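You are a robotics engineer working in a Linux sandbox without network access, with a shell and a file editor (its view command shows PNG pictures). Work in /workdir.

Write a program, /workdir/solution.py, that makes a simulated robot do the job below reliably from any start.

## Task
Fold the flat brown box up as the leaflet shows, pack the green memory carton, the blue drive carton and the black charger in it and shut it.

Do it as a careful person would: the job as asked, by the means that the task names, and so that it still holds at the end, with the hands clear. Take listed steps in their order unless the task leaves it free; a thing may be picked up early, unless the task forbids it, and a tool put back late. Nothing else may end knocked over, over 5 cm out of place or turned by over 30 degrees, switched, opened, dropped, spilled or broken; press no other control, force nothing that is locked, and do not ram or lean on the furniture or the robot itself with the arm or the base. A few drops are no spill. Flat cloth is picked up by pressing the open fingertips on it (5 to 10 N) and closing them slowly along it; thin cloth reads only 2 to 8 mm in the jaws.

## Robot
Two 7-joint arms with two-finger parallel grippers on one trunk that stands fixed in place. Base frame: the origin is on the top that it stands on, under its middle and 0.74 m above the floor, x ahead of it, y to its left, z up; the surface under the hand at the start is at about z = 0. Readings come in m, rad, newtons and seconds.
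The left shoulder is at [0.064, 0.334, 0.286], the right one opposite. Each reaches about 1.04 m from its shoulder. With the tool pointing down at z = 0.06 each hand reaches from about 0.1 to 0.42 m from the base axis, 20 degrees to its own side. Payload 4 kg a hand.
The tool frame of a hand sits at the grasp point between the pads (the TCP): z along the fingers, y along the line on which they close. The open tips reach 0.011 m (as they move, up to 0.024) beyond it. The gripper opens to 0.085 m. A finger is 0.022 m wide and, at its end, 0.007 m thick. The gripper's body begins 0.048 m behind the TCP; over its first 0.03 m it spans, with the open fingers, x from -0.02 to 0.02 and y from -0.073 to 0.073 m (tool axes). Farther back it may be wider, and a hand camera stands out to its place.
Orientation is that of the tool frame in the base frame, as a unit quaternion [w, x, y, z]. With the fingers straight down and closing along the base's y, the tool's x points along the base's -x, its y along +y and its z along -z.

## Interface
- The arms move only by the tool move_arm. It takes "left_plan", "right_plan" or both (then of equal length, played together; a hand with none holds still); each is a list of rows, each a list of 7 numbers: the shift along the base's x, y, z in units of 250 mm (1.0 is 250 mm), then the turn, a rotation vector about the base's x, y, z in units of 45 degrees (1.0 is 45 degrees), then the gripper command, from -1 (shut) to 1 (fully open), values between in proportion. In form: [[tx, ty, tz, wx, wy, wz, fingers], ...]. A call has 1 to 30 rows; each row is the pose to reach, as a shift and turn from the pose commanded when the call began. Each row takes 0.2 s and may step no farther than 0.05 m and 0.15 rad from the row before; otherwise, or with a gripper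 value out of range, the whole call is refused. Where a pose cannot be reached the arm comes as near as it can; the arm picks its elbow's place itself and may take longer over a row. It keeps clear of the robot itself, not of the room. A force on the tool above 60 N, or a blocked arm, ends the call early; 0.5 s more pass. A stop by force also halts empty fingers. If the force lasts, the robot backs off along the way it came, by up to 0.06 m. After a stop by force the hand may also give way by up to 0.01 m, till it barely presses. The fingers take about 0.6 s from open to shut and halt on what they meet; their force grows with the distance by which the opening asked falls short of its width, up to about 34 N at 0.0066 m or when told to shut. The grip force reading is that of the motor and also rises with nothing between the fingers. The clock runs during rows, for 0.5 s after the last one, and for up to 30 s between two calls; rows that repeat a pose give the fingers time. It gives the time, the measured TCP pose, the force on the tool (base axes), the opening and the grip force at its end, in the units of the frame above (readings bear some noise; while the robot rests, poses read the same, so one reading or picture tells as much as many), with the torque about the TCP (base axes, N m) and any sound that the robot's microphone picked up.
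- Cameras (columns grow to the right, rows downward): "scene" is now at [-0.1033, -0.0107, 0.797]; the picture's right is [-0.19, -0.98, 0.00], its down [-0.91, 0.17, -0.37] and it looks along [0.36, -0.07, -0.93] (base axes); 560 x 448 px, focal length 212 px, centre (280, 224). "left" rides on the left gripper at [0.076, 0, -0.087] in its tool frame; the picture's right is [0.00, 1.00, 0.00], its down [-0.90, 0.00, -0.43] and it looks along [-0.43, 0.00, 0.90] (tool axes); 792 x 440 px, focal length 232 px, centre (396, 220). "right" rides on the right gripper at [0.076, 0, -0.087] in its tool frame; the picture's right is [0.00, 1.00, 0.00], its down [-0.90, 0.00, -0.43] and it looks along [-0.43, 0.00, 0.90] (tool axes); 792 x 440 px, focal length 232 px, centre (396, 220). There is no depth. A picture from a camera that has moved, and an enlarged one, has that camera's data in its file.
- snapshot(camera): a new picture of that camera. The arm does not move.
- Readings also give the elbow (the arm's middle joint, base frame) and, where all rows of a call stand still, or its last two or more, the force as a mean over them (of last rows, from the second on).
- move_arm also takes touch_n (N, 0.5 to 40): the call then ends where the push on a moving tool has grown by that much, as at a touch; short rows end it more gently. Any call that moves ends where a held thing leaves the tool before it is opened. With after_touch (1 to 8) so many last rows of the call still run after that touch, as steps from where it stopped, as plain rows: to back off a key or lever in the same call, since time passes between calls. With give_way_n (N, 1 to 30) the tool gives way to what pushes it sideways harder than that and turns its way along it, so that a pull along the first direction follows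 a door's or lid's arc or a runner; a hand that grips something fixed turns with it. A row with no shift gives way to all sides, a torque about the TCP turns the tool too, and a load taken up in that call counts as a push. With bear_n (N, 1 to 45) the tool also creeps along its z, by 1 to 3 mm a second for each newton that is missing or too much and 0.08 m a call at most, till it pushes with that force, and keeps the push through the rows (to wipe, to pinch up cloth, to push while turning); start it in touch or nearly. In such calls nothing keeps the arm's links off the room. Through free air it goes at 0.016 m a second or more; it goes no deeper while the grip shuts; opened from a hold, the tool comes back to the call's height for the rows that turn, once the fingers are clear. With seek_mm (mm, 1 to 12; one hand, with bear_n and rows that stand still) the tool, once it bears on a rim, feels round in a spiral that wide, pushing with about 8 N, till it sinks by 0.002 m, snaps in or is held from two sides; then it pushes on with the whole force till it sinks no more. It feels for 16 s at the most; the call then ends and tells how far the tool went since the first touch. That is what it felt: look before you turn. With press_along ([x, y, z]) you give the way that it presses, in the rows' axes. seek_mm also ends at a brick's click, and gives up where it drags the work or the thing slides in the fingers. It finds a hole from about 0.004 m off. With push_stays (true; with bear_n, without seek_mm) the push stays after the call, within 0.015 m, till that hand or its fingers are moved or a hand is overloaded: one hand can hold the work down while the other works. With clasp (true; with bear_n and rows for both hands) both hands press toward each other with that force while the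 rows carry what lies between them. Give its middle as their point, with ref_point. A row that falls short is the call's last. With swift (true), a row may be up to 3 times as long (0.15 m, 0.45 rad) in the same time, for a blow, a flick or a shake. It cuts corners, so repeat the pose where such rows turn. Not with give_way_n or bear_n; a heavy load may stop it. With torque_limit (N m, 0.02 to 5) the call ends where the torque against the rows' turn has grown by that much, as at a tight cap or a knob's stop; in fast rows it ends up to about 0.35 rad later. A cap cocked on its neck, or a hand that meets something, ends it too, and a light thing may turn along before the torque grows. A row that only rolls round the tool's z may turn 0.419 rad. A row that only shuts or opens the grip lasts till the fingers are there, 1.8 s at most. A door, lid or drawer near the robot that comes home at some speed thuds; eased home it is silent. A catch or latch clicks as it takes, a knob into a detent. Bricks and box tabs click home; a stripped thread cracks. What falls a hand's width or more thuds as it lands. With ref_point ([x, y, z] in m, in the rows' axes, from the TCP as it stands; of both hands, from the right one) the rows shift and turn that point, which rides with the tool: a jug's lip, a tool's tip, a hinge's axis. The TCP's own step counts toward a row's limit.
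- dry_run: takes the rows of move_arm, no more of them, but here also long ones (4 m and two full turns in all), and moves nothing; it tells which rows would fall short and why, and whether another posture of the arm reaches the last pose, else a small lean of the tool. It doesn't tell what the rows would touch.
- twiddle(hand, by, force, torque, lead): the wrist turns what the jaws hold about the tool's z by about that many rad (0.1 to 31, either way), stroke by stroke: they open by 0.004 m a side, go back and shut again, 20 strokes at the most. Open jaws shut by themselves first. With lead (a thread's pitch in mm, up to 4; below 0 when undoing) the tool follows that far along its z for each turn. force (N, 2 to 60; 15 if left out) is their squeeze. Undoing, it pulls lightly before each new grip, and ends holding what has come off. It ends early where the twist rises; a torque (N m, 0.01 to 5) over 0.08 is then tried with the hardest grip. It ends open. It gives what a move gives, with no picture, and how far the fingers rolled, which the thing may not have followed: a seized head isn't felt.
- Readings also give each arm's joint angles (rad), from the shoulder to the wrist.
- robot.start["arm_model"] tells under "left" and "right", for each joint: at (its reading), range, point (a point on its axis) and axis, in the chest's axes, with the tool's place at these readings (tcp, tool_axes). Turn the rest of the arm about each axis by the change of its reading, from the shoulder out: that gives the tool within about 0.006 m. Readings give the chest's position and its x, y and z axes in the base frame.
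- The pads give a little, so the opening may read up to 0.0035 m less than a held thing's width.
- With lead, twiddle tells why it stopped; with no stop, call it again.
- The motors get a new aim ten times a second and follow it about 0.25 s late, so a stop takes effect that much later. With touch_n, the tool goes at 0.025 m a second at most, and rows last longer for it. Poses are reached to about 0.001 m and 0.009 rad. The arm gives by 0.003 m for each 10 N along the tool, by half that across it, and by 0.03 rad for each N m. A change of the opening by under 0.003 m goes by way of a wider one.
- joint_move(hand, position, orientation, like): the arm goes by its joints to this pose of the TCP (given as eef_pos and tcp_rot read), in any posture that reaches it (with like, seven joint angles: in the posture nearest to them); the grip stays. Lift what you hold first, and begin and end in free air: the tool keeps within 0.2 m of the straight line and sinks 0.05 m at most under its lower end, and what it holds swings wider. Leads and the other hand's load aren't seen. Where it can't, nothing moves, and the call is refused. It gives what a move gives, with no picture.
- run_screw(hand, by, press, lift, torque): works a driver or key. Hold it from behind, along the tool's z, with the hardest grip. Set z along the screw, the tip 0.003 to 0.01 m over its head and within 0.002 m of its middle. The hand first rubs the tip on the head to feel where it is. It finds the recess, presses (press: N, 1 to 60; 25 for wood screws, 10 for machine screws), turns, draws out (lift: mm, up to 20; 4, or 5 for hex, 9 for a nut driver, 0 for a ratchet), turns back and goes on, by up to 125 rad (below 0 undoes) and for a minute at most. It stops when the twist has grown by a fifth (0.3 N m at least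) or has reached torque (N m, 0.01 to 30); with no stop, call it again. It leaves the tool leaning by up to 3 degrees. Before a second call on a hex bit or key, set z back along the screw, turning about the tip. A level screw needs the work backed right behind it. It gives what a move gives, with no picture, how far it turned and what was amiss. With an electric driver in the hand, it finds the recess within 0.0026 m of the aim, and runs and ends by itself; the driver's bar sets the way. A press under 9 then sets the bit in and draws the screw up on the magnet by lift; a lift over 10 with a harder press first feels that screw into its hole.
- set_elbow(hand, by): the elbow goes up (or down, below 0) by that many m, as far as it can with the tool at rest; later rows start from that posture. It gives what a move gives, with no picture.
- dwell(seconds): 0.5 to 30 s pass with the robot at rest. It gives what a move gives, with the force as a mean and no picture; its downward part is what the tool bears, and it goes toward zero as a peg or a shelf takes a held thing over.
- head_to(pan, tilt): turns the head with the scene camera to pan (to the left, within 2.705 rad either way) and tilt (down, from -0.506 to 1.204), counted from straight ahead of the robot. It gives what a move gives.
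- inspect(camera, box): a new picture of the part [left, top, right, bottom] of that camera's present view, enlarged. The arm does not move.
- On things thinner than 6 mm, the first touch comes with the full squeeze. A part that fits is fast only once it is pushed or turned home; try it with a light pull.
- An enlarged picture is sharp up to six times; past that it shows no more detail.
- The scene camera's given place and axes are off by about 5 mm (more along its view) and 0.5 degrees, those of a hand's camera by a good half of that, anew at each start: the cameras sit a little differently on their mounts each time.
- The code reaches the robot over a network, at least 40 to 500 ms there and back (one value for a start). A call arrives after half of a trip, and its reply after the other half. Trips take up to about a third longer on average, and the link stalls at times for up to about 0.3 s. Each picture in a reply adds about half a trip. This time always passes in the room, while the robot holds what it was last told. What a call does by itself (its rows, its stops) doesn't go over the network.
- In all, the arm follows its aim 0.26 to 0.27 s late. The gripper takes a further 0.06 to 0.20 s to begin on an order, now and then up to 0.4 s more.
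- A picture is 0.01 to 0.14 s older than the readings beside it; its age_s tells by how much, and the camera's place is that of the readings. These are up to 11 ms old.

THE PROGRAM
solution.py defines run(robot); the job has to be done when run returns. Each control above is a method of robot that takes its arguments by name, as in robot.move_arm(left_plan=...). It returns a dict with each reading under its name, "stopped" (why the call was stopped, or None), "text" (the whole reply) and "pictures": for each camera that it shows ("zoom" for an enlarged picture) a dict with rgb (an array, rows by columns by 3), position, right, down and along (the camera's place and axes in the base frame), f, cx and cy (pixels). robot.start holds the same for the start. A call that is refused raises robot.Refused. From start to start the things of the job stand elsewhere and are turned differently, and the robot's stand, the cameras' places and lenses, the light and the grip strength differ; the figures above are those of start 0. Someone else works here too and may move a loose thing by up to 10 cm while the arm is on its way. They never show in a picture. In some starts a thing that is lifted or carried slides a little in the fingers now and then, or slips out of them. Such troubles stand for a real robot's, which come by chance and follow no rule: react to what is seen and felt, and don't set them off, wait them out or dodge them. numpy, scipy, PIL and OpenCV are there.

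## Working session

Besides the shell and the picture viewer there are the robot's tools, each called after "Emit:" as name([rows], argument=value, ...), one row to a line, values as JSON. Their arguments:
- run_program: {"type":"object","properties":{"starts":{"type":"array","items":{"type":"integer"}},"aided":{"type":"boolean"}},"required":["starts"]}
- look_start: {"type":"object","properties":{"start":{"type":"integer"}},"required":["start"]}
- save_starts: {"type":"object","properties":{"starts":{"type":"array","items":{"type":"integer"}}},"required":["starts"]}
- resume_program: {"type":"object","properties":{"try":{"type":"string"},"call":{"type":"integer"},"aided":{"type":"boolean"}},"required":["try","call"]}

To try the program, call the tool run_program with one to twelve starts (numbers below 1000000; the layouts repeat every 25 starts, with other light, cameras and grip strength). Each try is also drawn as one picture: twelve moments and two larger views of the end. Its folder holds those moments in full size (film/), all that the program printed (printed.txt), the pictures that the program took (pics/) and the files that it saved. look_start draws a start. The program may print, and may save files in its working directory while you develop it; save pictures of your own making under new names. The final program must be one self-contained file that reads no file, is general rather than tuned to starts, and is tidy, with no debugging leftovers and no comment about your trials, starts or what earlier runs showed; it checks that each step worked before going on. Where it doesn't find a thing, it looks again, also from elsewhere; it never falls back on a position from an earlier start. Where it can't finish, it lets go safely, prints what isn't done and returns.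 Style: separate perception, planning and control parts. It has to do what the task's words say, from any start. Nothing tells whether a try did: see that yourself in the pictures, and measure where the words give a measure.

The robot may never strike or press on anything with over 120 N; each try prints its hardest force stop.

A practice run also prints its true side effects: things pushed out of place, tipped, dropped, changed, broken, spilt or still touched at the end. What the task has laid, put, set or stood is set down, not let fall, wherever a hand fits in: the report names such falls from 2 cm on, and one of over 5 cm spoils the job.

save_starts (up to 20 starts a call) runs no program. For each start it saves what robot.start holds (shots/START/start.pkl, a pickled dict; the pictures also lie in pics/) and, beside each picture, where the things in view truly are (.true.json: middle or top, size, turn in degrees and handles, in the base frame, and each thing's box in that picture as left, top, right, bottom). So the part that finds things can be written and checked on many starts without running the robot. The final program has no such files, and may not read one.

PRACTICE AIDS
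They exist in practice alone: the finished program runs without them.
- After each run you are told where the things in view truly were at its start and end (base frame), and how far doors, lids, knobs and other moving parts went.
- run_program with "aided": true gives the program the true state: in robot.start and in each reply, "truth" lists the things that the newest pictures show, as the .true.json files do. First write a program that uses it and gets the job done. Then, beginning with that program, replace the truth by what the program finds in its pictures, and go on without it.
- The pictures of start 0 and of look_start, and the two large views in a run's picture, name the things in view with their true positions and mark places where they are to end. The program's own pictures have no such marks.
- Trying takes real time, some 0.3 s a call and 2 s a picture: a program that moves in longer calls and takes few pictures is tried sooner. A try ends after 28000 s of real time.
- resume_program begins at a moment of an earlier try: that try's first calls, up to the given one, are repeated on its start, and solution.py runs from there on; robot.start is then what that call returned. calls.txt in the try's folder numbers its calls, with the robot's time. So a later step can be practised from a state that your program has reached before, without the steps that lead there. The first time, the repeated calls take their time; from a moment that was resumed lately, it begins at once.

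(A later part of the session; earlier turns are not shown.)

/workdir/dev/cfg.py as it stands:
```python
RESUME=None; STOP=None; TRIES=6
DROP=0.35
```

```bash
cd /workdir; cat /tmp/mc0.txt; wc -l src/*; ls runs | tail -15
```

```text
0 0  blu:r0>32,-38 gre:r-12>19,11 gre:r0>34,-45 bla:l40>19,11 bla:r0>34,-53 r4/0 r0/0 r-12/-0
1 0  blu:r16>31,-38 bla:r0>30,-46 r4/-138 r0/0 r4/0
2 0  gre:r4>30,-38 blu:r-8>31,-45 bla:l20>23,11 bla:r0>31,-52 r4/0 r0/-0 r0/0
3 0  blu:r-32>29,-38 gre:r-20>36,-45 bla:l40>26,-7 bla:r0>34,-53 r4/-0 r-8/-0 r0/0
4 0  gre:r-28>30,-38 blu:r24>35,-45 bla:l-4>27,-4 bla:r0>33,-52 r-4/-0 r0/0 r0/0
5 0  blu:r-20>30,-38 gre:r40>22,4 gre:r0>30,-45 bla:l-20>22,4 bla:r0>34,-53 r0/0 r-4/-0 r0/0
6 0  gre:r-32>30,-38 blu:r24>30,-45 bla:l-8>25,-7 bla:r0>33,-52 r-4/-0 r4/0 r0/0
7 0  gre:r-28>30,-38 blu:r40>31,-45 bla:l-32>26,2 bla:r0>30,-52 r-4/-0 r0/0 r0/0
8 0  blu:r-8>32,-38 gre:r32>19,9 gre:r0>34,-45 bla:l36>19,9 bla:r-8>35,-53 r4/0 r0/-0 r-12/-0
9 0  gre:r-32>30,-38 blu:r24>31,-45 bla:l12>24,-2 bla:r0>30,-52 r-4/-0 r0/0 r0/0
10 0  gre:r4>30,-38 blu:r-28>30,-45 bla:l24>25,-5 bla:r0>33,-52 r4/0 r-4/-0 r0/0
11 0  blu:r-4>30,-38 gre:r-28>29,-45 bla:l20>17,-4 bla:r16>39,-45 r0/-0 r-4/-0 r12/-0
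12 0  gre:r8>30,-38 blu:r-24>35,-45 bla:l0>27,-2 bla:r0>33,-52 r4/0 r0/-0 r0/0
13 0  gre:r16>30,-38 blu:r-24>31,-45 bla:l-28>20,4 bla:r0>31,-52 r4/0 r0/-0 r0/0
14 0  gre:r4>30,-38 blu:r24>30,-45 bla:l28>26,-4 bla:r0>33,-52 r4/0 r4/0 r0/0
   309 src/1_geometry.py
   488 src/2_perception.py
   486 src/3_planning.py
   202 src/4_control.py
   652 src/5_job.py
  2137 total
065_start116
065_start117
065_start121
065_start123
065_start124
066_start100
066_start103
066_start105
066_start107
066_start116
066_start120
066_start121
066_start124
066_start133
066_start143
```

```bash
cd /workdir; cat src/1_geometry.py; cat build.sh r.sh lg.sh
```

```text
"""Fold the flat mailer box as the leaflet shows, pack the three items into it and shut it.

The file has five parts: geometry, perception, planning, control, and the job that ties them together.
Places in the room are in metres, places on the box in millimetres, and all angles in degrees.
"""
import itertools
import re
from dataclasses import dataclass, field, replace

import cv2
import numpy as np
from scipy.optimize import least_squares
from scipy.spatial.transform import Rotation

HANDS = ('left', 'right')
OTHER = {'left': 'right', 'right': 'left'}
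SIDE = {'left': 1, 'right': -1}
AHEAD, LEFTWARD, UP = np.eye(3)


class Trouble(Exception):
    """A step did not go as it should."""


# ======================================================================================================
# Geometry: the hand, the box and the items
# ======================================================================================================

def sin(angle):
    return np.sin(np.radians(angle))


def cos(angle):
    return np.cos(np.radians(angle))


def wrap(angle):
    return (angle + 180) % 360 - 180


def azimuth(vector):
    return np.degrees(np.arctan2(vector[1], vector[0]))


def heading(angle):
    return np.array([cos(angle), sin(angle), 0.0])


def turn(axis, angle):
    return Rotation.from_rotvec(np.radians(angle) * np.asarray(axis, float))


FULL_GAP = 0.0852
FINGER_HALF_WIDTH = 0.011
SHUT_TIP_HALF_THICKNESS = 0.0065
WRIST_BEHIND_TCP = 0.31


def tip_reach(gap):
    """How far the finger tips stand beyond the TCP at this opening."""
    return np.sqrt(0.0575 ** 2 - (0.037 - (FULL_GAP - gap) / 2) ** 2) - 0.033


def attitude(camera_toward, *leans):
    """Fingers down with the camera on the given side; each (direction, angle) then leans the wrist that way."""
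    rot = turn(UP, azimuth(camera_toward)) * turn(AHEAD, 180)
    for direction, angle in leans:
        rot = turn(np.cross(UP, direction), angle) * rot
    return rot


@dataclass(frozen=True)
class Pose:
    """Place of the TCP, orientation of the tool and opening of the fingers."""
    pos: np.ndarray
    rot: Rotation
    gap: float = 0.0

    @property
    def along(self):
        return self.rot.apply(UP)

    @property
    def wrist(self):
        return self.pos - WRIST_BEHIND_TCP * self.along

    def shifted(self, by):
        return replace(self, pos=self.pos + by)

    def raised(self, by):
        return self.shifted(by * UP)

    def at_least(self, height):
        return self.raised(max(height - self.pos[2], 0.0))

    def backed(self, by):
        return self.shifted(-by * self.along)

    def opened(self, gap):
        return replace(self, gap=gap)

    def apart(self, other):
        """Distance and angle from another pose."""
        return np.linalg.norm(self.pos - other.pos), np.degrees((self.rot * other.rot.inv()).magnitude())


def tips_on(point, rot, gap=0.0):
    """The pose whose tips are centred over the point, their lowest corner at its height."""
    axes = rot.as_matrix()
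    droop = FINGER_HALF_WIDTH * abs(axes[2, 0]) + (SHUT_TIP_HALF_THICKNESS + gap / 2) * abs(axes[2, 1])
    return Pose(point - axes[:, 2] * tip_reach(gap) + droop * UP, rot, gap)


def tips_around(point, rot, gap):
    """The pose that has the point midway between its tips."""
    return Pose(point - rot.apply(UP) * tip_reach(gap), rot, gap)


@dataclass(frozen=True)
class Place:
    """Where a thing lies on the bench. On the box, x runs to its right and y from its front to its lid."""
    x: float
    y: float
    yaw: float

    def axis(self, x, y):
        return x * heading(self.yaw) + y * heading(self.yaw + 90)

    def point(self, x, y, z=0.0):
        return np.array([self.x, self.y, z / 1000]) + self.axis(x, y) / 1000

    def to_room(self, points):
        return turn(UP, self.yaw).apply(np.asarray(points, float) / 1000) + self.point(0, 0)

    def to_own(self, points):
        return turn(UP, -self.yaw).apply(points - self.point(0, 0)) * 1000

    def strays(self, other):
        """Distance in millimetres and turn in degrees from another place."""
        return 1000 * np.hypot(self.x - other.x, self.y - other.y), abs(wrap(self.yaw - other.yaw))


@dataclass(frozen=True)
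class Lie(Place):
    """An item's place, with the height of its underside and how it is tipped along and across its length."""
    floor: float = 0.0
    pitch: float = 0.0
    roll: float = 0.0

    @property
    def tipping(self):
        return turn(self.axis(1, 0), self.pitch) * turn(self.axis(0, 1), self.roll)

    @property
    def is_flat(self):
        return self.pitch == self.roll == 0 and self.floor <= CARD

    def to_room(self, points):
        return self.tipping.apply(super().to_room(points) - self.point(0, 0)) + self.point(0, 0, self.floor)

    def turned_round(self):
        return replace(self, yaw=self.yaw + 180, pitch=-self.pitch, roll=-self.roll)

    def named_like(self, other):
        """The same lie, its length counted in the same sense as that of the other."""
        return self.turned_round() if cos(self.yaw - other.yaw) < 0 else self

    def agrees_with(self, other):
        distance, turned = self.strays(other)
        return (np.hypot(distance, self.floor - other.floor) < 12 and turned < 10
                and np.hypot(self.pitch - other.pitch, self.roll - other.roll) < 15)


CARD = 3.0
SIDE_CREASE, WALL_CREASE, LID_CREASE, FLAP_CREASE, WING_CREASE = 101.5, 66.4, 111.7, 234.7, 97.0
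EAR_CREASE = {-1: -63.3, 1: 62.5}
SIDE_LENGTH, WING_LENGTH, FLAP_LENGTH = 45.0, 36.0, 36.3
RIM_MIDDLE, RIM_HEIGHT = -63.0, 48.3
BLANK_MIDDLE = 53.0


@dataclass(frozen=True)
class Panel:
    """A convex piece of the flat blank, hinged to its parent along a crease through a point."""
    parent: str
    crease: tuple
    axis: tuple
    outline: tuple


def side_name(side, part):
    return ('left ' if side < 0 else 'right ') + part


def ear_name(side, end):
    return side_name(side, 'front ear' if end < 0 else 'back ear')


def blank_panels():
    def strip(near, near_width, far, far_width):
        return (-near_width, near), (near_width, near), (far_width, far), (-far_width, far)

    panels = {
        'base': Panel('', (0, 0), (1, 0), strip(-WALL_CREASE, SIDE_CREASE, WALL_CREASE, SIDE_CREASE)),
        'front wall': Panel('base', (0, -WALL_CREASE), (-1, 0), strip(-WALL_CREASE, 101.5, -111.7, 101.5)),
        'wall top': Panel('front wall', (0, -111.7), (-1, 0), strip(-111.7, 97.5, -118.8, 97.5)),
        'inner wall': Panel('wall top', (0, -118.8), (-1, 0), strip(-118.8, 97.5, -161.5, 97.5)),
        'back wall': Panel('base', (0, WALL_CREASE), (1, 0), strip(WALL_CREASE, 101.5, LID_CREASE, 101.5)),
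        'lid': Panel('back wall', (0, LID_CREASE), (1, 0), strip(LID_CREASE, 97, FLAP_CREASE, 97)),
        'lid flap': Panel('lid', (0, FLAP_CREASE), (1, 0), strip(FLAP_CREASE, 89.5, 271, 80.5)),
    }
    for side in (-1, 1):
        def mirrored(*corners):
            return tuple((side * x, y) for x, y in corners)

        wall = side_name(side, 'side')
        panels[wall] = Panel('base', (side * SIDE_CREASE, 0), (0, -side),
                             mirrored((101.5, -63.3), (146.5, -63.3), (146.5, 62.5), (101.5, 62.5)))
        panels[ear_name(side, -1)] = Panel(wall, (0, EAR_CREASE[-1]), (-1, 0), mirrored(
            (104, -63.3), (144.4, -63.3), (144.4, -102), (133.5, -122), (104, -122)))
        panels[ear_name(side, 1)] = Panel(wall, (0, EAR_CREASE[1]), (1, 0), mirrored(
            (104, 62.5), (144.4, 62.5), (144.4, 96), (133.5, 116), (104, 116)))
        panels[side_name(side, 'lid wing')] = Panel('lid', (side * WING_CREASE, 0), (0, -side), mirrored(
            (97, 115), (120, 135), (133, 160), (133, 213), (97, 228)))
    return panels


PANELS = blank_panels()


@dataclass(frozen=True)
class Box:
    """The box's place and fold angles. When tipped, its back wall lies on the bench and the tray stands up."""
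    place: Place
    angles: dict = field(default_factory=dict)
    tipped: bool = False

    def angle(self, name):
        return self.angles.get(name, 0.0)

    @property
    def is_flat(self):
        return all(angle < 10 for angle in self.angles.values())

    def folded(self, angles):
        return replace(self, angles={**self.angles, **angles})

    def slabs(self):
        """For each panel, the corners of its two faces in the room, as an array [face, corner, xyz]."""
        def hinge(panel, angle):
            matrix = turn((*panel.axis, 0), angle).as_matrix()
            pivot = np.array([*panel.crease, CARD / 2])
            return matrix, pivot - matrix @ pivot

        frames = {'': hinge(PANELS['back wall'], -self.angle('back wall') if self.tipped else 0)}
        to_room, origin = turn(UP, self.place.yaw).as_matrix() / 1000, self.place.point(0, 0)
        slabs = {}
        for name, panel in PANELS.items():
            (outer, outer_shift), (own, own_shift) = frames[panel.parent], hinge(panel, self.angle(name))
            matrix, shift = frames[name] = outer @ own, outer @ own_shift + outer_shift
            corners = np.array([[(x, y, z) for x, y in panel.outline] for z in (0, CARD)])
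            slabs[name] = (corners @ matrix.T + shift) @ to_room.T + origin
        return slabs

    def outline_points(self):
        """Points along the edges of all panels."""
        rims = [slab[1] for slab in self.slabs().values()]
        return np.concatenate([np.linspace(rim, np.roll(rim, 1, 0), 9).reshape(-1, 3) for rim in rims])


def places_between(start, goal, swing=None, pitch=5.0):
    """Places that take the blank from start to goal, turning it about its middle.

    Its corners swing no farther ahead than they lie at either end, as things may stand there.
    """
    def front_of(place):
        return Box(place).outline_points()[:, 0].max()

    swing = wrap(goal.yaw - start.yaw) if swing is None else swing
    first, last = start.point(0, BLANK_MIDDLE), goal.point(0, BLANK_MIDDLE)
    count = int(max(abs(swing) / pitch, np.linalg.norm(last - first) / 0.012)) + 2
    limit = max(front_of(start), front_of(goal)) + 0.004
    places = []
    for share in np.linspace(0, 1, count):
        yaw = start.yaw + share * swing
        x, y, _ = first + share * (last - first) - heading(yaw + 90) * BLANK_MIDDLE / 1000
        places.append(Place(x - max(front_of(Place(x, y, yaw)) - limit, 0), y, yaw))
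    return places


@dataclass(frozen=True)
class Item:
    """A thing to pack: its size in millimetres (its length runs along its own y) and its slot in the box."""
    name: str
    width: float
    length: float
    height: float
    slot: float

    def corners(self, lie, *heights, margin=0.0):
        x, y = self.width / 2 + margin, self.length / 2 + margin
        return lie.to_room(list(itertools.product((-x, x), (-y, y), heights)))


MEMORY = Item('green memory carton', 40, 84, 18, -54)
DRIVE = Item('blue drive carton', 36, 92, 18, 0)
CHARGER = Item('black charger', 42, 90, 24, 54)
ITEMS = (MEMORY, DRIVE, CHARGER)
SLOT_Y = 2.0
#!/bin/bash
# ./build.sh [hook file]
cd /workdir; cat src/1_geometry.py src/2_perception.py src/3_planning.py src/4_control.py src/5_job.py > main.py
cp main.py solution.py; [ -n "$1" ] && cat dev/hook_base.py "$@" >> solution.py; python3 -c "import ast;ast.parse(open('solution.py').read())"
#!/bin/bash
# ./r.sh RUN STEP [STOP] [TRIES] : build for a resume; prints the call number.   ./r.sh - 0 STOP TRIES : from the start
cd /workdir
if [ "$1" = "-" ]; then echo "RESUME=None; STOP=${3:-None}; TRIES=${4:-1}" > dev/cfg.py
else R=$(basename $(ls -d runs/$1*|head -1)); echo "RESUME=('$R',$2); STOP=${3:-None}; TRIES=${4:-1}" > dev/cfg.py
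python3 -c "import pickle;print('$R call',pickle.load(open('runs/$R/state/%02d.pkl'%$2,'rb'))['n'])"; fi
./build.sh dev/hook_job.py
#!/bin/bash
# ./lg.sh RUNDIR from_step [nlines]
awk -v s="[$2]" 'index($0,s)==1{p=1} p' /workdir/runs/$1/log.txt | head -${3:-40} | cut -c1-${4:-170} | sed 's/ move / /; s/the commanded pose.*//; s/  */ /g'
```

```bash
cd /workdir; ps aux | grep -v grep | grep python | head; cat /tmp/mc0.txt | tail -12; cat src/2_perception.py
```

```text
agent    10170  0.0  0.0   7696  3256 ?        S    08:59   0:00 timeout 900 python3 dev/mc.py 0 1 1
5 0  blu:r-20>30,-38 gre:r40>22,4 gre:r0>30,-45 bla:l-20>22,4 bla:r0>34,-53 r0/0 r-4/-0 r0/0
6 0  gre:r-32>30,-38 blu:r24>30,-45 bla:l-8>25,-7 bla:r0>33,-52 r-4/-0 r4/0 r0/0
7 0  gre:r-28>30,-38 blu:r40>31,-45 bla:l-32>26,2 bla:r0>30,-52 r-4/-0 r0/0 r0/0
8 0  blu:r-8>32,-38 gre:r32>19,9 gre:r0>34,-45 bla:l36>19,9 bla:r-8>35,-53 r4/0 r0/-0 r-12/-0
9 0  gre:r-32>30,-38 blu:r24>31,-45 bla:l12>24,-2 bla:r0>30,-52 r-4/-0 r0/0 r0/0
10 0  gre:r4>30,-38 blu:r-28>30,-45 bla:l24>25,-5 bla:r0>33,-52 r4/0 r-4/-0 r0/0
11 0  blu:r-4>30,-38 gre:r-28>29,-45 bla:l20>17,-4 bla:r16>39,-45 r0/-0 r-4/-0 r12/-0
12 0  gre:r8>30,-38 blu:r-24>35,-45 bla:l0>27,-2 bla:r0>33,-52 r4/0 r0/-0 r0/0
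13 0  gre:r16>30,-38 blu:r-24>31,-45 bla:l-28>20,4 bla:r0>31,-52 r4/0 r0/-0 r0/0
14 0  gre:r4>30,-38 blu:r24>30,-45 bla:l28>26,-4 bla:r0>33,-52 r4/0 r4/0 r0/0
15 0  gre:r-8>30,-38 blu:r-24>30,-45 bla:l32>23,-5 bla:r0>33,-52 r-4/-0 r-4/-0 r0/0
16 0  gre:r32>30,-38 blu:r32>35,-45 bla:l-20>27,-4 bla:r0>33,-52 r4/0 r0/0 r0/0


# ======================================================================================================
# Perception: colours, the box's outline, the items and the bare bench
# ======================================================================================================

CARD_REDNESS = 0.52


def square(size):
    return np.ones((size, size), np.uint8)


def chroma(rgb):
    """Brightness, log(red / green) and log(blue / green); shade leaves the last two as they are."""
    image = cv2.GaussianBlur(rgb.astype(np.float32), (0, 0), 0.8) + 2
    return image[..., 1], np.log(image[..., 0] / image[..., 1]), np.log(image[..., 2] / image[..., 1])


def bench_colour(pictures):
    """The green bench's brightness and chroma in these pictures of one camera."""
    samples = []
    for picture in pictures:
        level, red, blue = chroma(picture['rgb'])
        green = (red + blue < -0.38) & (red < -0.1) & (level > 30)
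        samples.append(np.column_stack([level[green], red[green], blue[green]]))
    samples = np.concatenate(samples)
    if len(samples) < 500:
        raise Trouble('the bench is not in view')
    return np.median(samples, axis=0)


class Colours:
    """A picture sorted by colour, measured from the colour of the bench."""

    def __init__(self, rgb, bench):
        level, red, blue = chroma(rgb)
        self.level = level / bench[0]
        self.redness = red - bench[1]
        self.blueness = blue - bench[2] + 0.173 * self.redness
        matt = (self.blueness > -0.16) & (self.blueness < 0.1) & (self.level > 0.22)
        self.card = matt & (self.redness >= CARD_REDNESS / 2) & (self.redness < 0.85)
        self.bench = matt & (self.redness < CARD_REDNESS / 2) & (self.redness > -0.16)
        self.votes = self.card.astype(np.float32) - self.bench

    def white(self, least_level):
        return (np.abs(self.redness - 0.34) < 0.16) & (np.abs(self.blueness - 0.18) < 0.12) & (self.level > least_level)

    def black(self, most_level, with_deep_shade=False):
        grey = (self.redness > 0.14) & (self.blueness > 0.06) | with_deep_shade & (self.level < 0.17)
        return cv2.morphologyEx((grey & (self.level < most_level)).astype(np.uint8), cv2.MORPH_OPEN, square(3))


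@dataclass(frozen=True)
class View:
    """A picture with its camera: the rows of axes are the picture's right, its down and the line of sight."""
    camera: str
    origin: np.ndarray
    axes: np.ndarray
    focal: float
    centre: np.ndarray
    colours: Colours

    def remounted(self, error):
        """With the camera shifted (mm) and turned (degrees) along and about its own axes."""
        turned = Rotation.from_rotvec(np.radians(error[3:])).as_matrix()
        return replace(self, origin=self.origin + error[:3] @ self.axes / 1000, axes=turned.T @ self.axes)

    def project(self, points):
        seen = (points - self.origin) @ self.axes.T
        return self.centre + self.focal * seen[..., :2] / np.maximum(seen[..., 2:], 0.02)

    def on_level(self, pixels, height):
        rays = np.column_stack([(pixels - self.centre) / self.focal, np.ones(len(pixels))]) @ self.axes
        return self.origin + rays * (height - self.origin[2]) / np.minimum(rays[:, 2:], -0.05)

    def sample(self, image, pixels):
        """The image's values at an array [row, column, uv] of pixels; zero outside the picture."""
        pixels = pixels.astype(np.float32)
        return cv2.remap(image.astype(np.float32), pixels[..., 0], pixels[..., 1], cv2.INTER_LINEAR)

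    def silhouette(self, solids):
        mask = np.zeros(self.colours.card.shape, np.uint8)
        for corners in solids:
            hull = cv2.convexHull(np.round(16 * self.project(corners.reshape(-1, 3))).astype(np.int32))
            cv2.fillConvexPoly(mask, hull, 1, shift=4)
        return mask


def climb(score, start, steps, halvings):
    """Raise the score by steps along each parameter, halving the steps whenever none of them helps."""
    best, steps = np.array(start, float), np.array(steps, float)
    top = score(best)
    for _ in range(halvings + 1):
        for _ in range(25):
            before = top
            for move in np.concatenate([np.diag(steps), -np.diag(steps)]):
                if (value := score(best + move)) > top:
                    best, top = best + move, value
            if top == before:
                break
        steps /= 2
    return best, top


def box_corners(box):
    return np.concatenate([slab.reshape(-1, 3) for slab in box.slabs().values()])


@dataclass(frozen=True)
class EdgeMarks:
    """Points on the model's outline, each as a blend of two corners, and where a picture shows that outline."""
    first: np.ndarray
    second: np.ndarray
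    share: np.ndarray
    normals: np.ndarray
    found: np.ndarray

    def misses(self, view, corners):
        points = corners[self.first] * (1 - self.share) + corners[self.second] * self.share
        return ((view.project(points) - self.found) * self.normals).sum(axis=1)


def mark_edges(view, box, span):
    """Look up to span pixels to either side of the model's outline for the change from card to bench."""
    slabs = list(box.slabs().values())
    pixels = view.project(box_corners(box))
    first, second, share, normals, offset = [], [], [], [], 0
    for slab in slabs:
        own = pixels[offset:offset + slab.size // 3]
        hull = cv2.convexHull(own.astype(np.float32), returnPoints=False).ravel()
        for start, end in zip(hull, np.roll(hull, -1)):
            side = own[end] - own[start]
            length = np.linalg.norm(side)
            for along in np.arange(3, min(length, 400) - 2, 4):
                first.append(offset + start)
                second.append(offset + end)
                share.append([along / length])
                normals.append((side[1] / length, -side[0] / length))
        offset += len(own)
    first, second, share, normals = np.array(first), np.array(second), np.array(share), np.array(normals)
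    points = pixels[first] * (1 - share) + pixels[second] * share
    steps = np.arange(-span - 3, span + 4)
    lines = points[:, None] + steps[None, :, None] * normals[:, None]
    on_outline = view.sample(view.silhouette(slabs), lines)[:, span + 5:span + 8].max(axis=1) < 0.5
    excess = view.sample(view.colours.redness, lines) - CARD_REDNESS / 2
    votes = view.sample(view.colours.votes, lines)
    here, beyond = excess[:, 3:-4], excess[:, 4:-3]
    crossing = ((here >= 0) & (beyond < 0) & (votes[:, :-7] + votes[:, 1:-6] > 1.5)
                & (votes[:, 6:-1] + votes[:, 7:] < -1.5))
    offsets = np.where(crossing, steps[3:-4] + here / np.maximum(here - beyond, 1e-6), np.inf)
    nearest = offsets[np.arange(len(offsets)), np.abs(offsets).argmin(axis=1)]
    good = on_outline & np.isfinite(nearest)
    return EdgeMarks(first[good], second[good], share[good], normals[good],
                     points[good] + nearest[good, None] * normals[good])


def varied(box, change, free):
    """The box shifted (mm), turned and with the free angles changed (degrees)."""
    place = Place(box.place.x + change[0] / 1000, box.place.y + change[1] / 1000, box.place.yaw + change[2])
    return replace(box, place=place).folded({name: box.angle(name) + by for name, by in zip(free, change[3:])})


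def cover(views, box):
    """How much more card than bench the box's silhouette covers in the views."""
    slabs = box.slabs().values()
    return sum(cv2.sumElems(view.colours.votes * view.silhouette(slabs))[0] for view in views)


def fit_edges(views, box, free, cameras=(), spans=(4, 3)):
    """Fit the box to the outlines in the views, and with it the mounts of the named cameras."""
    count = 3 + len(free)
    spread = np.array([100, 100, 50] + [8] * len(free) + [4, 4, 4, 0.4, 0.4, 0.4] * len(cameras))

    def unpack(change):
        errors = dict(zip(cameras, change[count:].reshape(-1, 6)))
        placed = [view.remounted(errors[view.camera]) if cameras else view for view in views]
        return varied(box, change[:count], free), placed, errors

    def misses(change):
        trial, placed, _ = unpack(change)
        corners = box_corners(trial)
        return np.concatenate([mark.misses(view, corners) for mark, view in zip(marks, placed)] + [change / spread])

    change = np.zeros(len(spread))
    for span in spans:
        trial, placed, _ = unpack(change)
        marks = [mark_edges(view, trial, span) for view in placed]
        change = least_squares(misses, change, loss='soft_l1', f_scale=0.5, max_nfev=12).x
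    trial, _, errors = unpack(change)
    return trial, errors


GOOD_FIT, POOR_FIT = 0.008, 0.05


def mismatch(views, box):
    """The share of the pixels along the box's outline that show card outside it or bench inside it."""
    near, far = square(7), square(19)
    wrong = total = 0
    for view in views:
        shape = view.silhouette(box.slabs().values())
        outside, inside = cv2.dilate(shape, far) > cv2.dilate(shape, near), cv2.erode(shape, near) > cv2.erode(shape, far)
        wrong += (view.colours.card & outside).sum() + (view.colours.bench & inside).sum()
        total += np.count_nonzero(view.colours.votes[outside | inside])
    return wrong / total if total > 1000 else 1.0


def settle_place(views, box):
    change, _ = climb(lambda change: cover(views, varied(box, change, ())), (0, 0, 0), (12, 12, 4), 2)
    return varied(box, change, ())


def settle_angles(views, box, names, pitch):
    """Try the named angles together through their whole range; where the pictures can't tell, they stay."""
    ranges = [(box.angle(name), *range(0, 111, pitch)) for name in names]
    trials = [box.folded(dict(zip(names, angles))) for angles in itertools.product(*ranges)]
    return max(trials, key=lambda trial: cover(views, trial)
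               - 1.5 * sum(abs(trial.angle(name) - box.angle(name)) for name in names))


def box_guesses(views, box, free):
    """Fits of the box: first near to what is believed, then with all folds free, then from other places."""
    def fitted(box, chains):
        for names in chains:
            box = settle_angles(views, box, names, 5 if len(names) == 1 else 10)
        box = settle_place(views, box)
        for name in dict.fromkeys(itertools.chain(*chains)):
            box = settle_angles(views, box, [name], 5)
        return fit_edges(views, box, list(dict.fromkeys(itertools.chain(*chains))))[0]

    named = [[name] for name in free]
    every = [['front wall', 'inner wall'], ['back wall', 'lid']] + [[name] for name in PANELS if name != 'base']
    yield fitted(box, named)
    yield fitted(settle_place(views, box), named)
    yield fitted(box, every)
    if box.angle('back wall') > 10:
        yield fitted(replace(box, tipped=not box.tipped), named + [['back wall']])
    starts = itertools.product((-70, 0, 70), (-70, 0, 70), (-30, 0, 30))
    box = max((settle_place(views, varied(box, start, ())) for start in starts), key=lambda trial: cover(views, trial))
    yield fitted(box, named)
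    yield fitted(box, every)


def track_box(views, box, free):
    """The box as the views show it, starting from what is believed and with the named angles left free."""
    fits = []
    for guess in box_guesses(views, box, free):
        fits.append((mismatch(views, guess), guess))
        if fits[-1][0] < GOOD_FIT:
            return guess
    misfit, guess = min(fits, key=lambda fit: fit[0] + GOOD_FIT * fits.index(fit) / 2)
    if misfit > POOR_FIT:
        raise Trouble('the box does not look as it should')
    return guess


GRID = 0.004
GRID_X, GRID_Y = np.meshgrid(np.arange(-0.16, 0.52, GRID), np.arange(-0.8, 0.8, GRID), indexing='ij')


def from_above(view, image):
    """The image as it lies on the bench, over the grid."""
    return view.sample(image, view.project(np.stack([GRID_X, GRID_Y, np.zeros_like(GRID_X)], axis=-1)))


def find_blank(view):
    """The flat blank's rough place, by matching its outline at every turn."""
    votes = np.pad(from_above(view, view.colours.votes), 65)
    best = (-np.inf, None)
    for yaw in range(-180, 180, 4):
        middle = Place(0, 0, yaw).point(0, BLANK_MIDDLE)
        shape = np.zeros((131, 131), np.uint8)
        for slab in Box(Place(-middle[0], -middle[1], yaw)).slabs().values():
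            cv2.fillConvexPoly(shape, np.round(slab[0, :, 1::-1] / GRID + 65).astype(np.int32), 1)
        pattern = 2.0 * shape.astype(np.float32) - cv2.dilate(shape, square(11))
        _, score, _, (column, row) = cv2.minMaxLoc(cv2.matchTemplate(votes, pattern, cv2.TM_CCORR))
        if score / shape.sum() > best[0]:
            best = (score / shape.sum(), Place(GRID_X[row, 0] - middle[0], GRID_Y[0, column] - middle[1], yaw))
    if best[0] < 0.6:
        raise Trouble('the flat box is not to be seen')
    return Box(best[1])


class Cameras:
    """Turns pictures into views, with each camera's colour cast and the error of its mount taken out."""

    def __init__(self, pictures):
        """Calibrates on (camera, picture) pairs that show the flat blank, the first one all of it."""
        names = sorted({camera for camera, _ in pictures})
        self.bench = {name: bench_colour([picture for camera, picture in pictures if camera == name]) for name in names}
        self.errors = {name: np.zeros(6) for name in names}
        views = [self.view(*pair) for pair in pictures]
        self.blank, self.errors = fit_edges(views, find_blank(views[0]), (), names, spans=(14, 8, 4, 3))
        if mismatch([view.remounted(self.errors[view.camera]) for view in views], self.blank) > 2 * GOOD_FIT:
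            raise Trouble('the pictures of the flat box do not agree')

    def view(self, camera, picture):
        return plain_view(camera, picture, self.bench[camera]).remounted(self.errors[camera])


def plain_view(camera, picture, bench):
    axes = np.array([picture['right'], picture['down'], picture['along']], float)
    return View(camera, np.array(picture['position'], float), axes, float(picture['f']),
                np.array([picture['cx'], picture['cy']]) - 0.5, Colours(picture['rgb'], bench))


def work_window(view):
    """The part of the head camera's picture that shows where the box is worked on."""
    pixels = view.project(np.array(list(itertools.product((-0.05, 0.46), (-0.34, 0.34), (0, 0.06)))))
    return [int(edge) for edge in (*pixels.min(axis=0), *pixels.max(axis=0))]


def bench_ends(view):
    """How far the bench runs to the right and to the left (as y) and ahead (as x), as far as the grid goes."""
    bare = cv2.erode((from_above(view, view.colours.bench) > 0.9).astype(np.uint8), square(3))
    columns, rows = GRID_Y[0, bare.sum(axis=0) > 3], GRID_X[bare.sum(axis=1) > 10, 0]
    return columns.min() - GRID, columns.max() + GRID, rows.max() + GRID


LABEL_SHARE = (0.81, 0.88)


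def outlines(mask):
    return [outline for outline in cv2.findContours(mask.astype(np.uint8), cv2.RETR_LIST, cv2.CHAIN_APPROX_NONE)[0]
            if len(outline) > 30]


def rough_lie(view, outline, item, height, least_share):
    """(x, y, yaw) in millimetres of a patch at this height, or None if it is off the bench or of the wrong size."""
    flat = view.on_level(cv2.convexHull(outline)[:, 0].astype(float), height / 1000)[:, :2]
    (x, y), sizes, angle = cv2.minAreaRect((1000 * flat).astype(np.float32))
    fits = 0.5 < min(sizes) / item.width < 2 and least_share < max(sizes) / item.length < 1.6
    if fits and GRID_X.min() < x / 1000 < 0.46 and abs(y) < 720:
        return x, y, angle - 90 * (sizes[0] > sizes[1])
    return None


def item_mark(item, lie):
    """The solid by which an item is known: the charger's rounded black body, or the white label on a carton."""
    if item is CHARGER:
        return item.corners(lie, 1, item.height - 1, margin=-1.2)
    label = replace(item, width=item.width * LABEL_SHARE[0], length=item.length * LABEL_SHARE[1])
    return label.corners(lie, item.height)


def mark_outlines(view, item):
    """Outlines of the patches that have the colour of the item's mark."""
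    if item is CHARGER:
        return [outline for level, deep in itertools.product((0.6, 1.1), (False, True))
                for outline in outlines(view.colours.black(level, deep))]
    return outlines(view.colours.white(0.75))


def looks_like(view, item, lie):
    """Whether the item's top looks right: a carton's coloured rim, or the charger's bar code between plain ends."""
    colours = view.colours
    if item is CHARGER:
        x, y = np.meshgrid(np.arange(-14, 15, 2), np.arange(-38, 39, 2))
        spots = lie.to_room(np.column_stack([x.ravel(), y.ravel(), np.full(x.size, item.height)]))
        level = view.sample(colours.level, view.project(spots).reshape(*x.shape, 2))
        ends, middle = level[np.abs(y) > 27], level[np.abs(y) < 20]
        body = np.median(ends)
        return body < 1 and np.percentile(middle, 93) > max(1.45 * body, body + 0.2, 1.25 * np.percentile(ends, 95))
    rim = view.silhouette([item.corners(lie, item.height)]) > view.silhouette([item_mark(item, lie)])
    if not rim.any():
        return False
    blueness, redness = np.median(colours.blueness[rim]), np.median(colours.redness[rim])
    return blueness > 0.3 if item is DRIVE else blueness < 0.15 and redness < 0.2


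def item_sightings(view, item, floor):
    """(match, lie) for each patch in the view that has the shape and colours of the item, lying face up."""
    def lie_at(at):
        return Lie(at[0] / 1000, at[1] / 1000, at[2], floor)

    def match(at):
        shape = view.silhouette([item_mark(item, lie_at(at))])
        return cv2.countNonZero(shape & blob) / cv2.countNonZero(shape | blob)

    sightings = []
    for outline in mark_outlines(view, item):
        if start := rough_lie(view, outline, item, floor + item.height * (0.5 if item is CHARGER else 1), 0.6):
            blob = cv2.fillConvexPoly(np.zeros(view.colours.card.shape, np.uint8), cv2.convexHull(outline), 1)
            at, overlap = climb(match, start, (4, 4, 8), 4)
            if overlap > 0.78 and looks_like(view, item, lie_at(at)):
                sightings.append((overlap, lie_at(at)))
    return sightings


def find_item(views, item, floor=0.0):
    """How the item lies flat on that floor, from the view that shows it best, or None."""
    sightings = [sighting for view in views for sighting in item_sightings(view, item, floor)]
    return max(sightings, key=lambda sighting: sighting[0])[1] if sightings else None


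def body_patches(view, item):
    """The pixels that may show any side of the item. Black that runs off the picture is the robot's own."""
    colours = view.colours
    if item is CHARGER:
        _, parts = cv2.connectedComponents(colours.black(0.7))
        body = ~np.isin(parts, np.concatenate([[0], parts[0], parts[-1]]))
    else:
        count, parts = cv2.connectedComponents(colours.white(0.45).astype(np.uint8))
        blue, green = colours.blueness > 0.33, (colours.redness < 0.08) & (colours.blueness < 0.15)
        by_blue, by_green = (np.bincount(parts[cv2.dilate(rim.astype(np.uint8), square(7)) > 0], minlength=count)
                             for rim in (blue, green))
        labels = np.flatnonzero(by_green > 3 * by_blue if item is MEMORY else 3 * by_blue > by_green)
        tinted = green & (colours.redness < -0.2) if item is MEMORY else blue
        rimmed = cv2.dilate(np.isin(parts, labels[labels > 0]).astype(np.uint8), square(5)) > 0
        body = tinted & (colours.level > 0.1) | rimmed
    body = cv2.morphologyEx(body.astype(np.uint8), cv2.MORPH_CLOSE, square(7))
    return cv2.drawContours(body, cv2.findContours(body, cv2.RETR_EXTERNAL, cv2.CHAIN_APPROX_SIMPLE)[0], -1, 1, -1)


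def find_fallen_item(views, item, further_views=()):
    """How the item lies, be it leaning or face down, by its silhouettes; or None if none of the views shows it well.

    The further views only help with the fit.
    """
    def lie_at(at):
        x, y, yaw, height, pitch, roll = at
        centred = Lie(x / 1000, y / 1000, yaw, height, pitch, roll)
        x, y, floor = centred.to_room([(0, 0, -item.height / 2)])[0]
        return replace(centred, x=x, y=y, floor=1000 * floor)

    def score(at):
        corners = item.corners(lie_at(at), 0, item.height, margin=-0.8)
        covered = [cv2.sumElems(vote * view.silhouette([corners]))[0] for view, vote in zip(all_views, votes)]
        sunk = max(-1000 * corners[:, 2].min(), 0)
        return weights @ covered - 0.03 * sunk - np.abs(at[4:]) @ (0.002, 0.004)

    all_views = [*views, *further_views]
    patches = [body_patches(view, item) for view in all_views]
    votes = [np.where(patch, 1, -0.4 * view.colours.card - view.colours.bench).astype(np.float32)
             for view, patch in zip(all_views, patches)]
    fits = []
    for witness, patch in zip(views, patches):
        for outline in outlines(patch):
            if not (start := rough_lie(witness, outline, item, 25, 0.5)):
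                continue
            pixel_sizes = [np.linalg.norm(1000 * view.origin - (*start[:2], 25)) / view.focal for view in all_views]
            weights = np.square(pixel_sizes) / (item.width * item.length)
            starts = [(*start, height, pitch, 0) for height, pitch in ((12, 0), (35, -35), (35, 35), (55, 0))]
            at, top = max((climb(score, at, (8, 8, 12, 8, 16, 16), 3) for at in starts), key=lambda fit: fit[1])
            shape = witness.silhouette([item.corners(lie_at(at), 0, item.height)])
            blob = cv2.drawContours(np.zeros_like(shape), [outline], -1, 1, -1)
            if top > 1 and cv2.countNonZero(shape & blob) > 0.58 * cv2.countNonZero(shape | blob):
                fits.append((top, lie_at(at)))
    if not fits:
        return None
    lie = max(fits, key=lambda fit: fit[0])[1]
    if max(abs(lie.pitch), abs(lie.roll), lie.floor) < 10:
        return Lie(lie.x, lie.y, lie.yaw, float(np.clip(lie.floor, 0, CARD)))
    return lie


class BenchMap:
    """Where the bench is bare, and how far it is from each spot to anything that is not part of the job."""

    def __init__(self, views, box, places, lifted):
        def footprint(solids, margin):
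            mask = np.zeros(GRID_X.shape, np.uint8)
            for corners in solids:
                cells = (corners.reshape(-1, 3)[:, 1::-1] - (GRID_Y.min(), GRID_X.min())) / GRID
                cv2.fillConvexPoly(mask, cv2.convexHull(np.round(cells).astype(np.int32)), 1)
            return cv2.dilate(mask, square(2 * margin + 1)) > 0

        seen = np.any([from_above(view, view.colours.bench) > 0.5 for view in views], axis=0)
        seen = cv2.morphologyEx(seen.astype(np.uint8), cv2.MORPH_CLOSE, square(5)) > 0
        items = {item: item.corners(place, 0) for item, place in places.items()}
        others = [corners for item, corners in items.items() if item is not lifted]
        self.bare = (seen | footprint([items[lifted]], 4)) & ~footprint(others, 1) & ~footprint(box.slabs().values(), 9)
        harmless = seen | footprint([*items.values(), *box.slabs().values()], 4)
        harmless |= GRID_X > GRID_X[seen.sum(axis=1) > 40].max() - 0.02
        self.room = GRID * cv2.distanceTransform(harmless.astype(np.uint8), cv2.DIST_L2, 3)

    @staticmethod
    def cells(points):
        rows, columns = np.round((points[:, :2] - (GRID_X.min(), GRID_Y.min())) / GRID).astype(int).T
        return np.clip(rows, 0, GRID_X.shape[0] - 1), np.clip(columns, 0, GRID_X.shape[1] - 1)

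    def is_bare(self, place, half_width, half_length):
        spots = itertools.product(np.linspace(-half_width, half_width, 15), np.linspace(-half_length, half_length, 17), [0])
        return self.bare[self.cells(place.to_room(list(spots)))].all()

    def room_at(self, points):
        return self.room[self.cells(points)]
```

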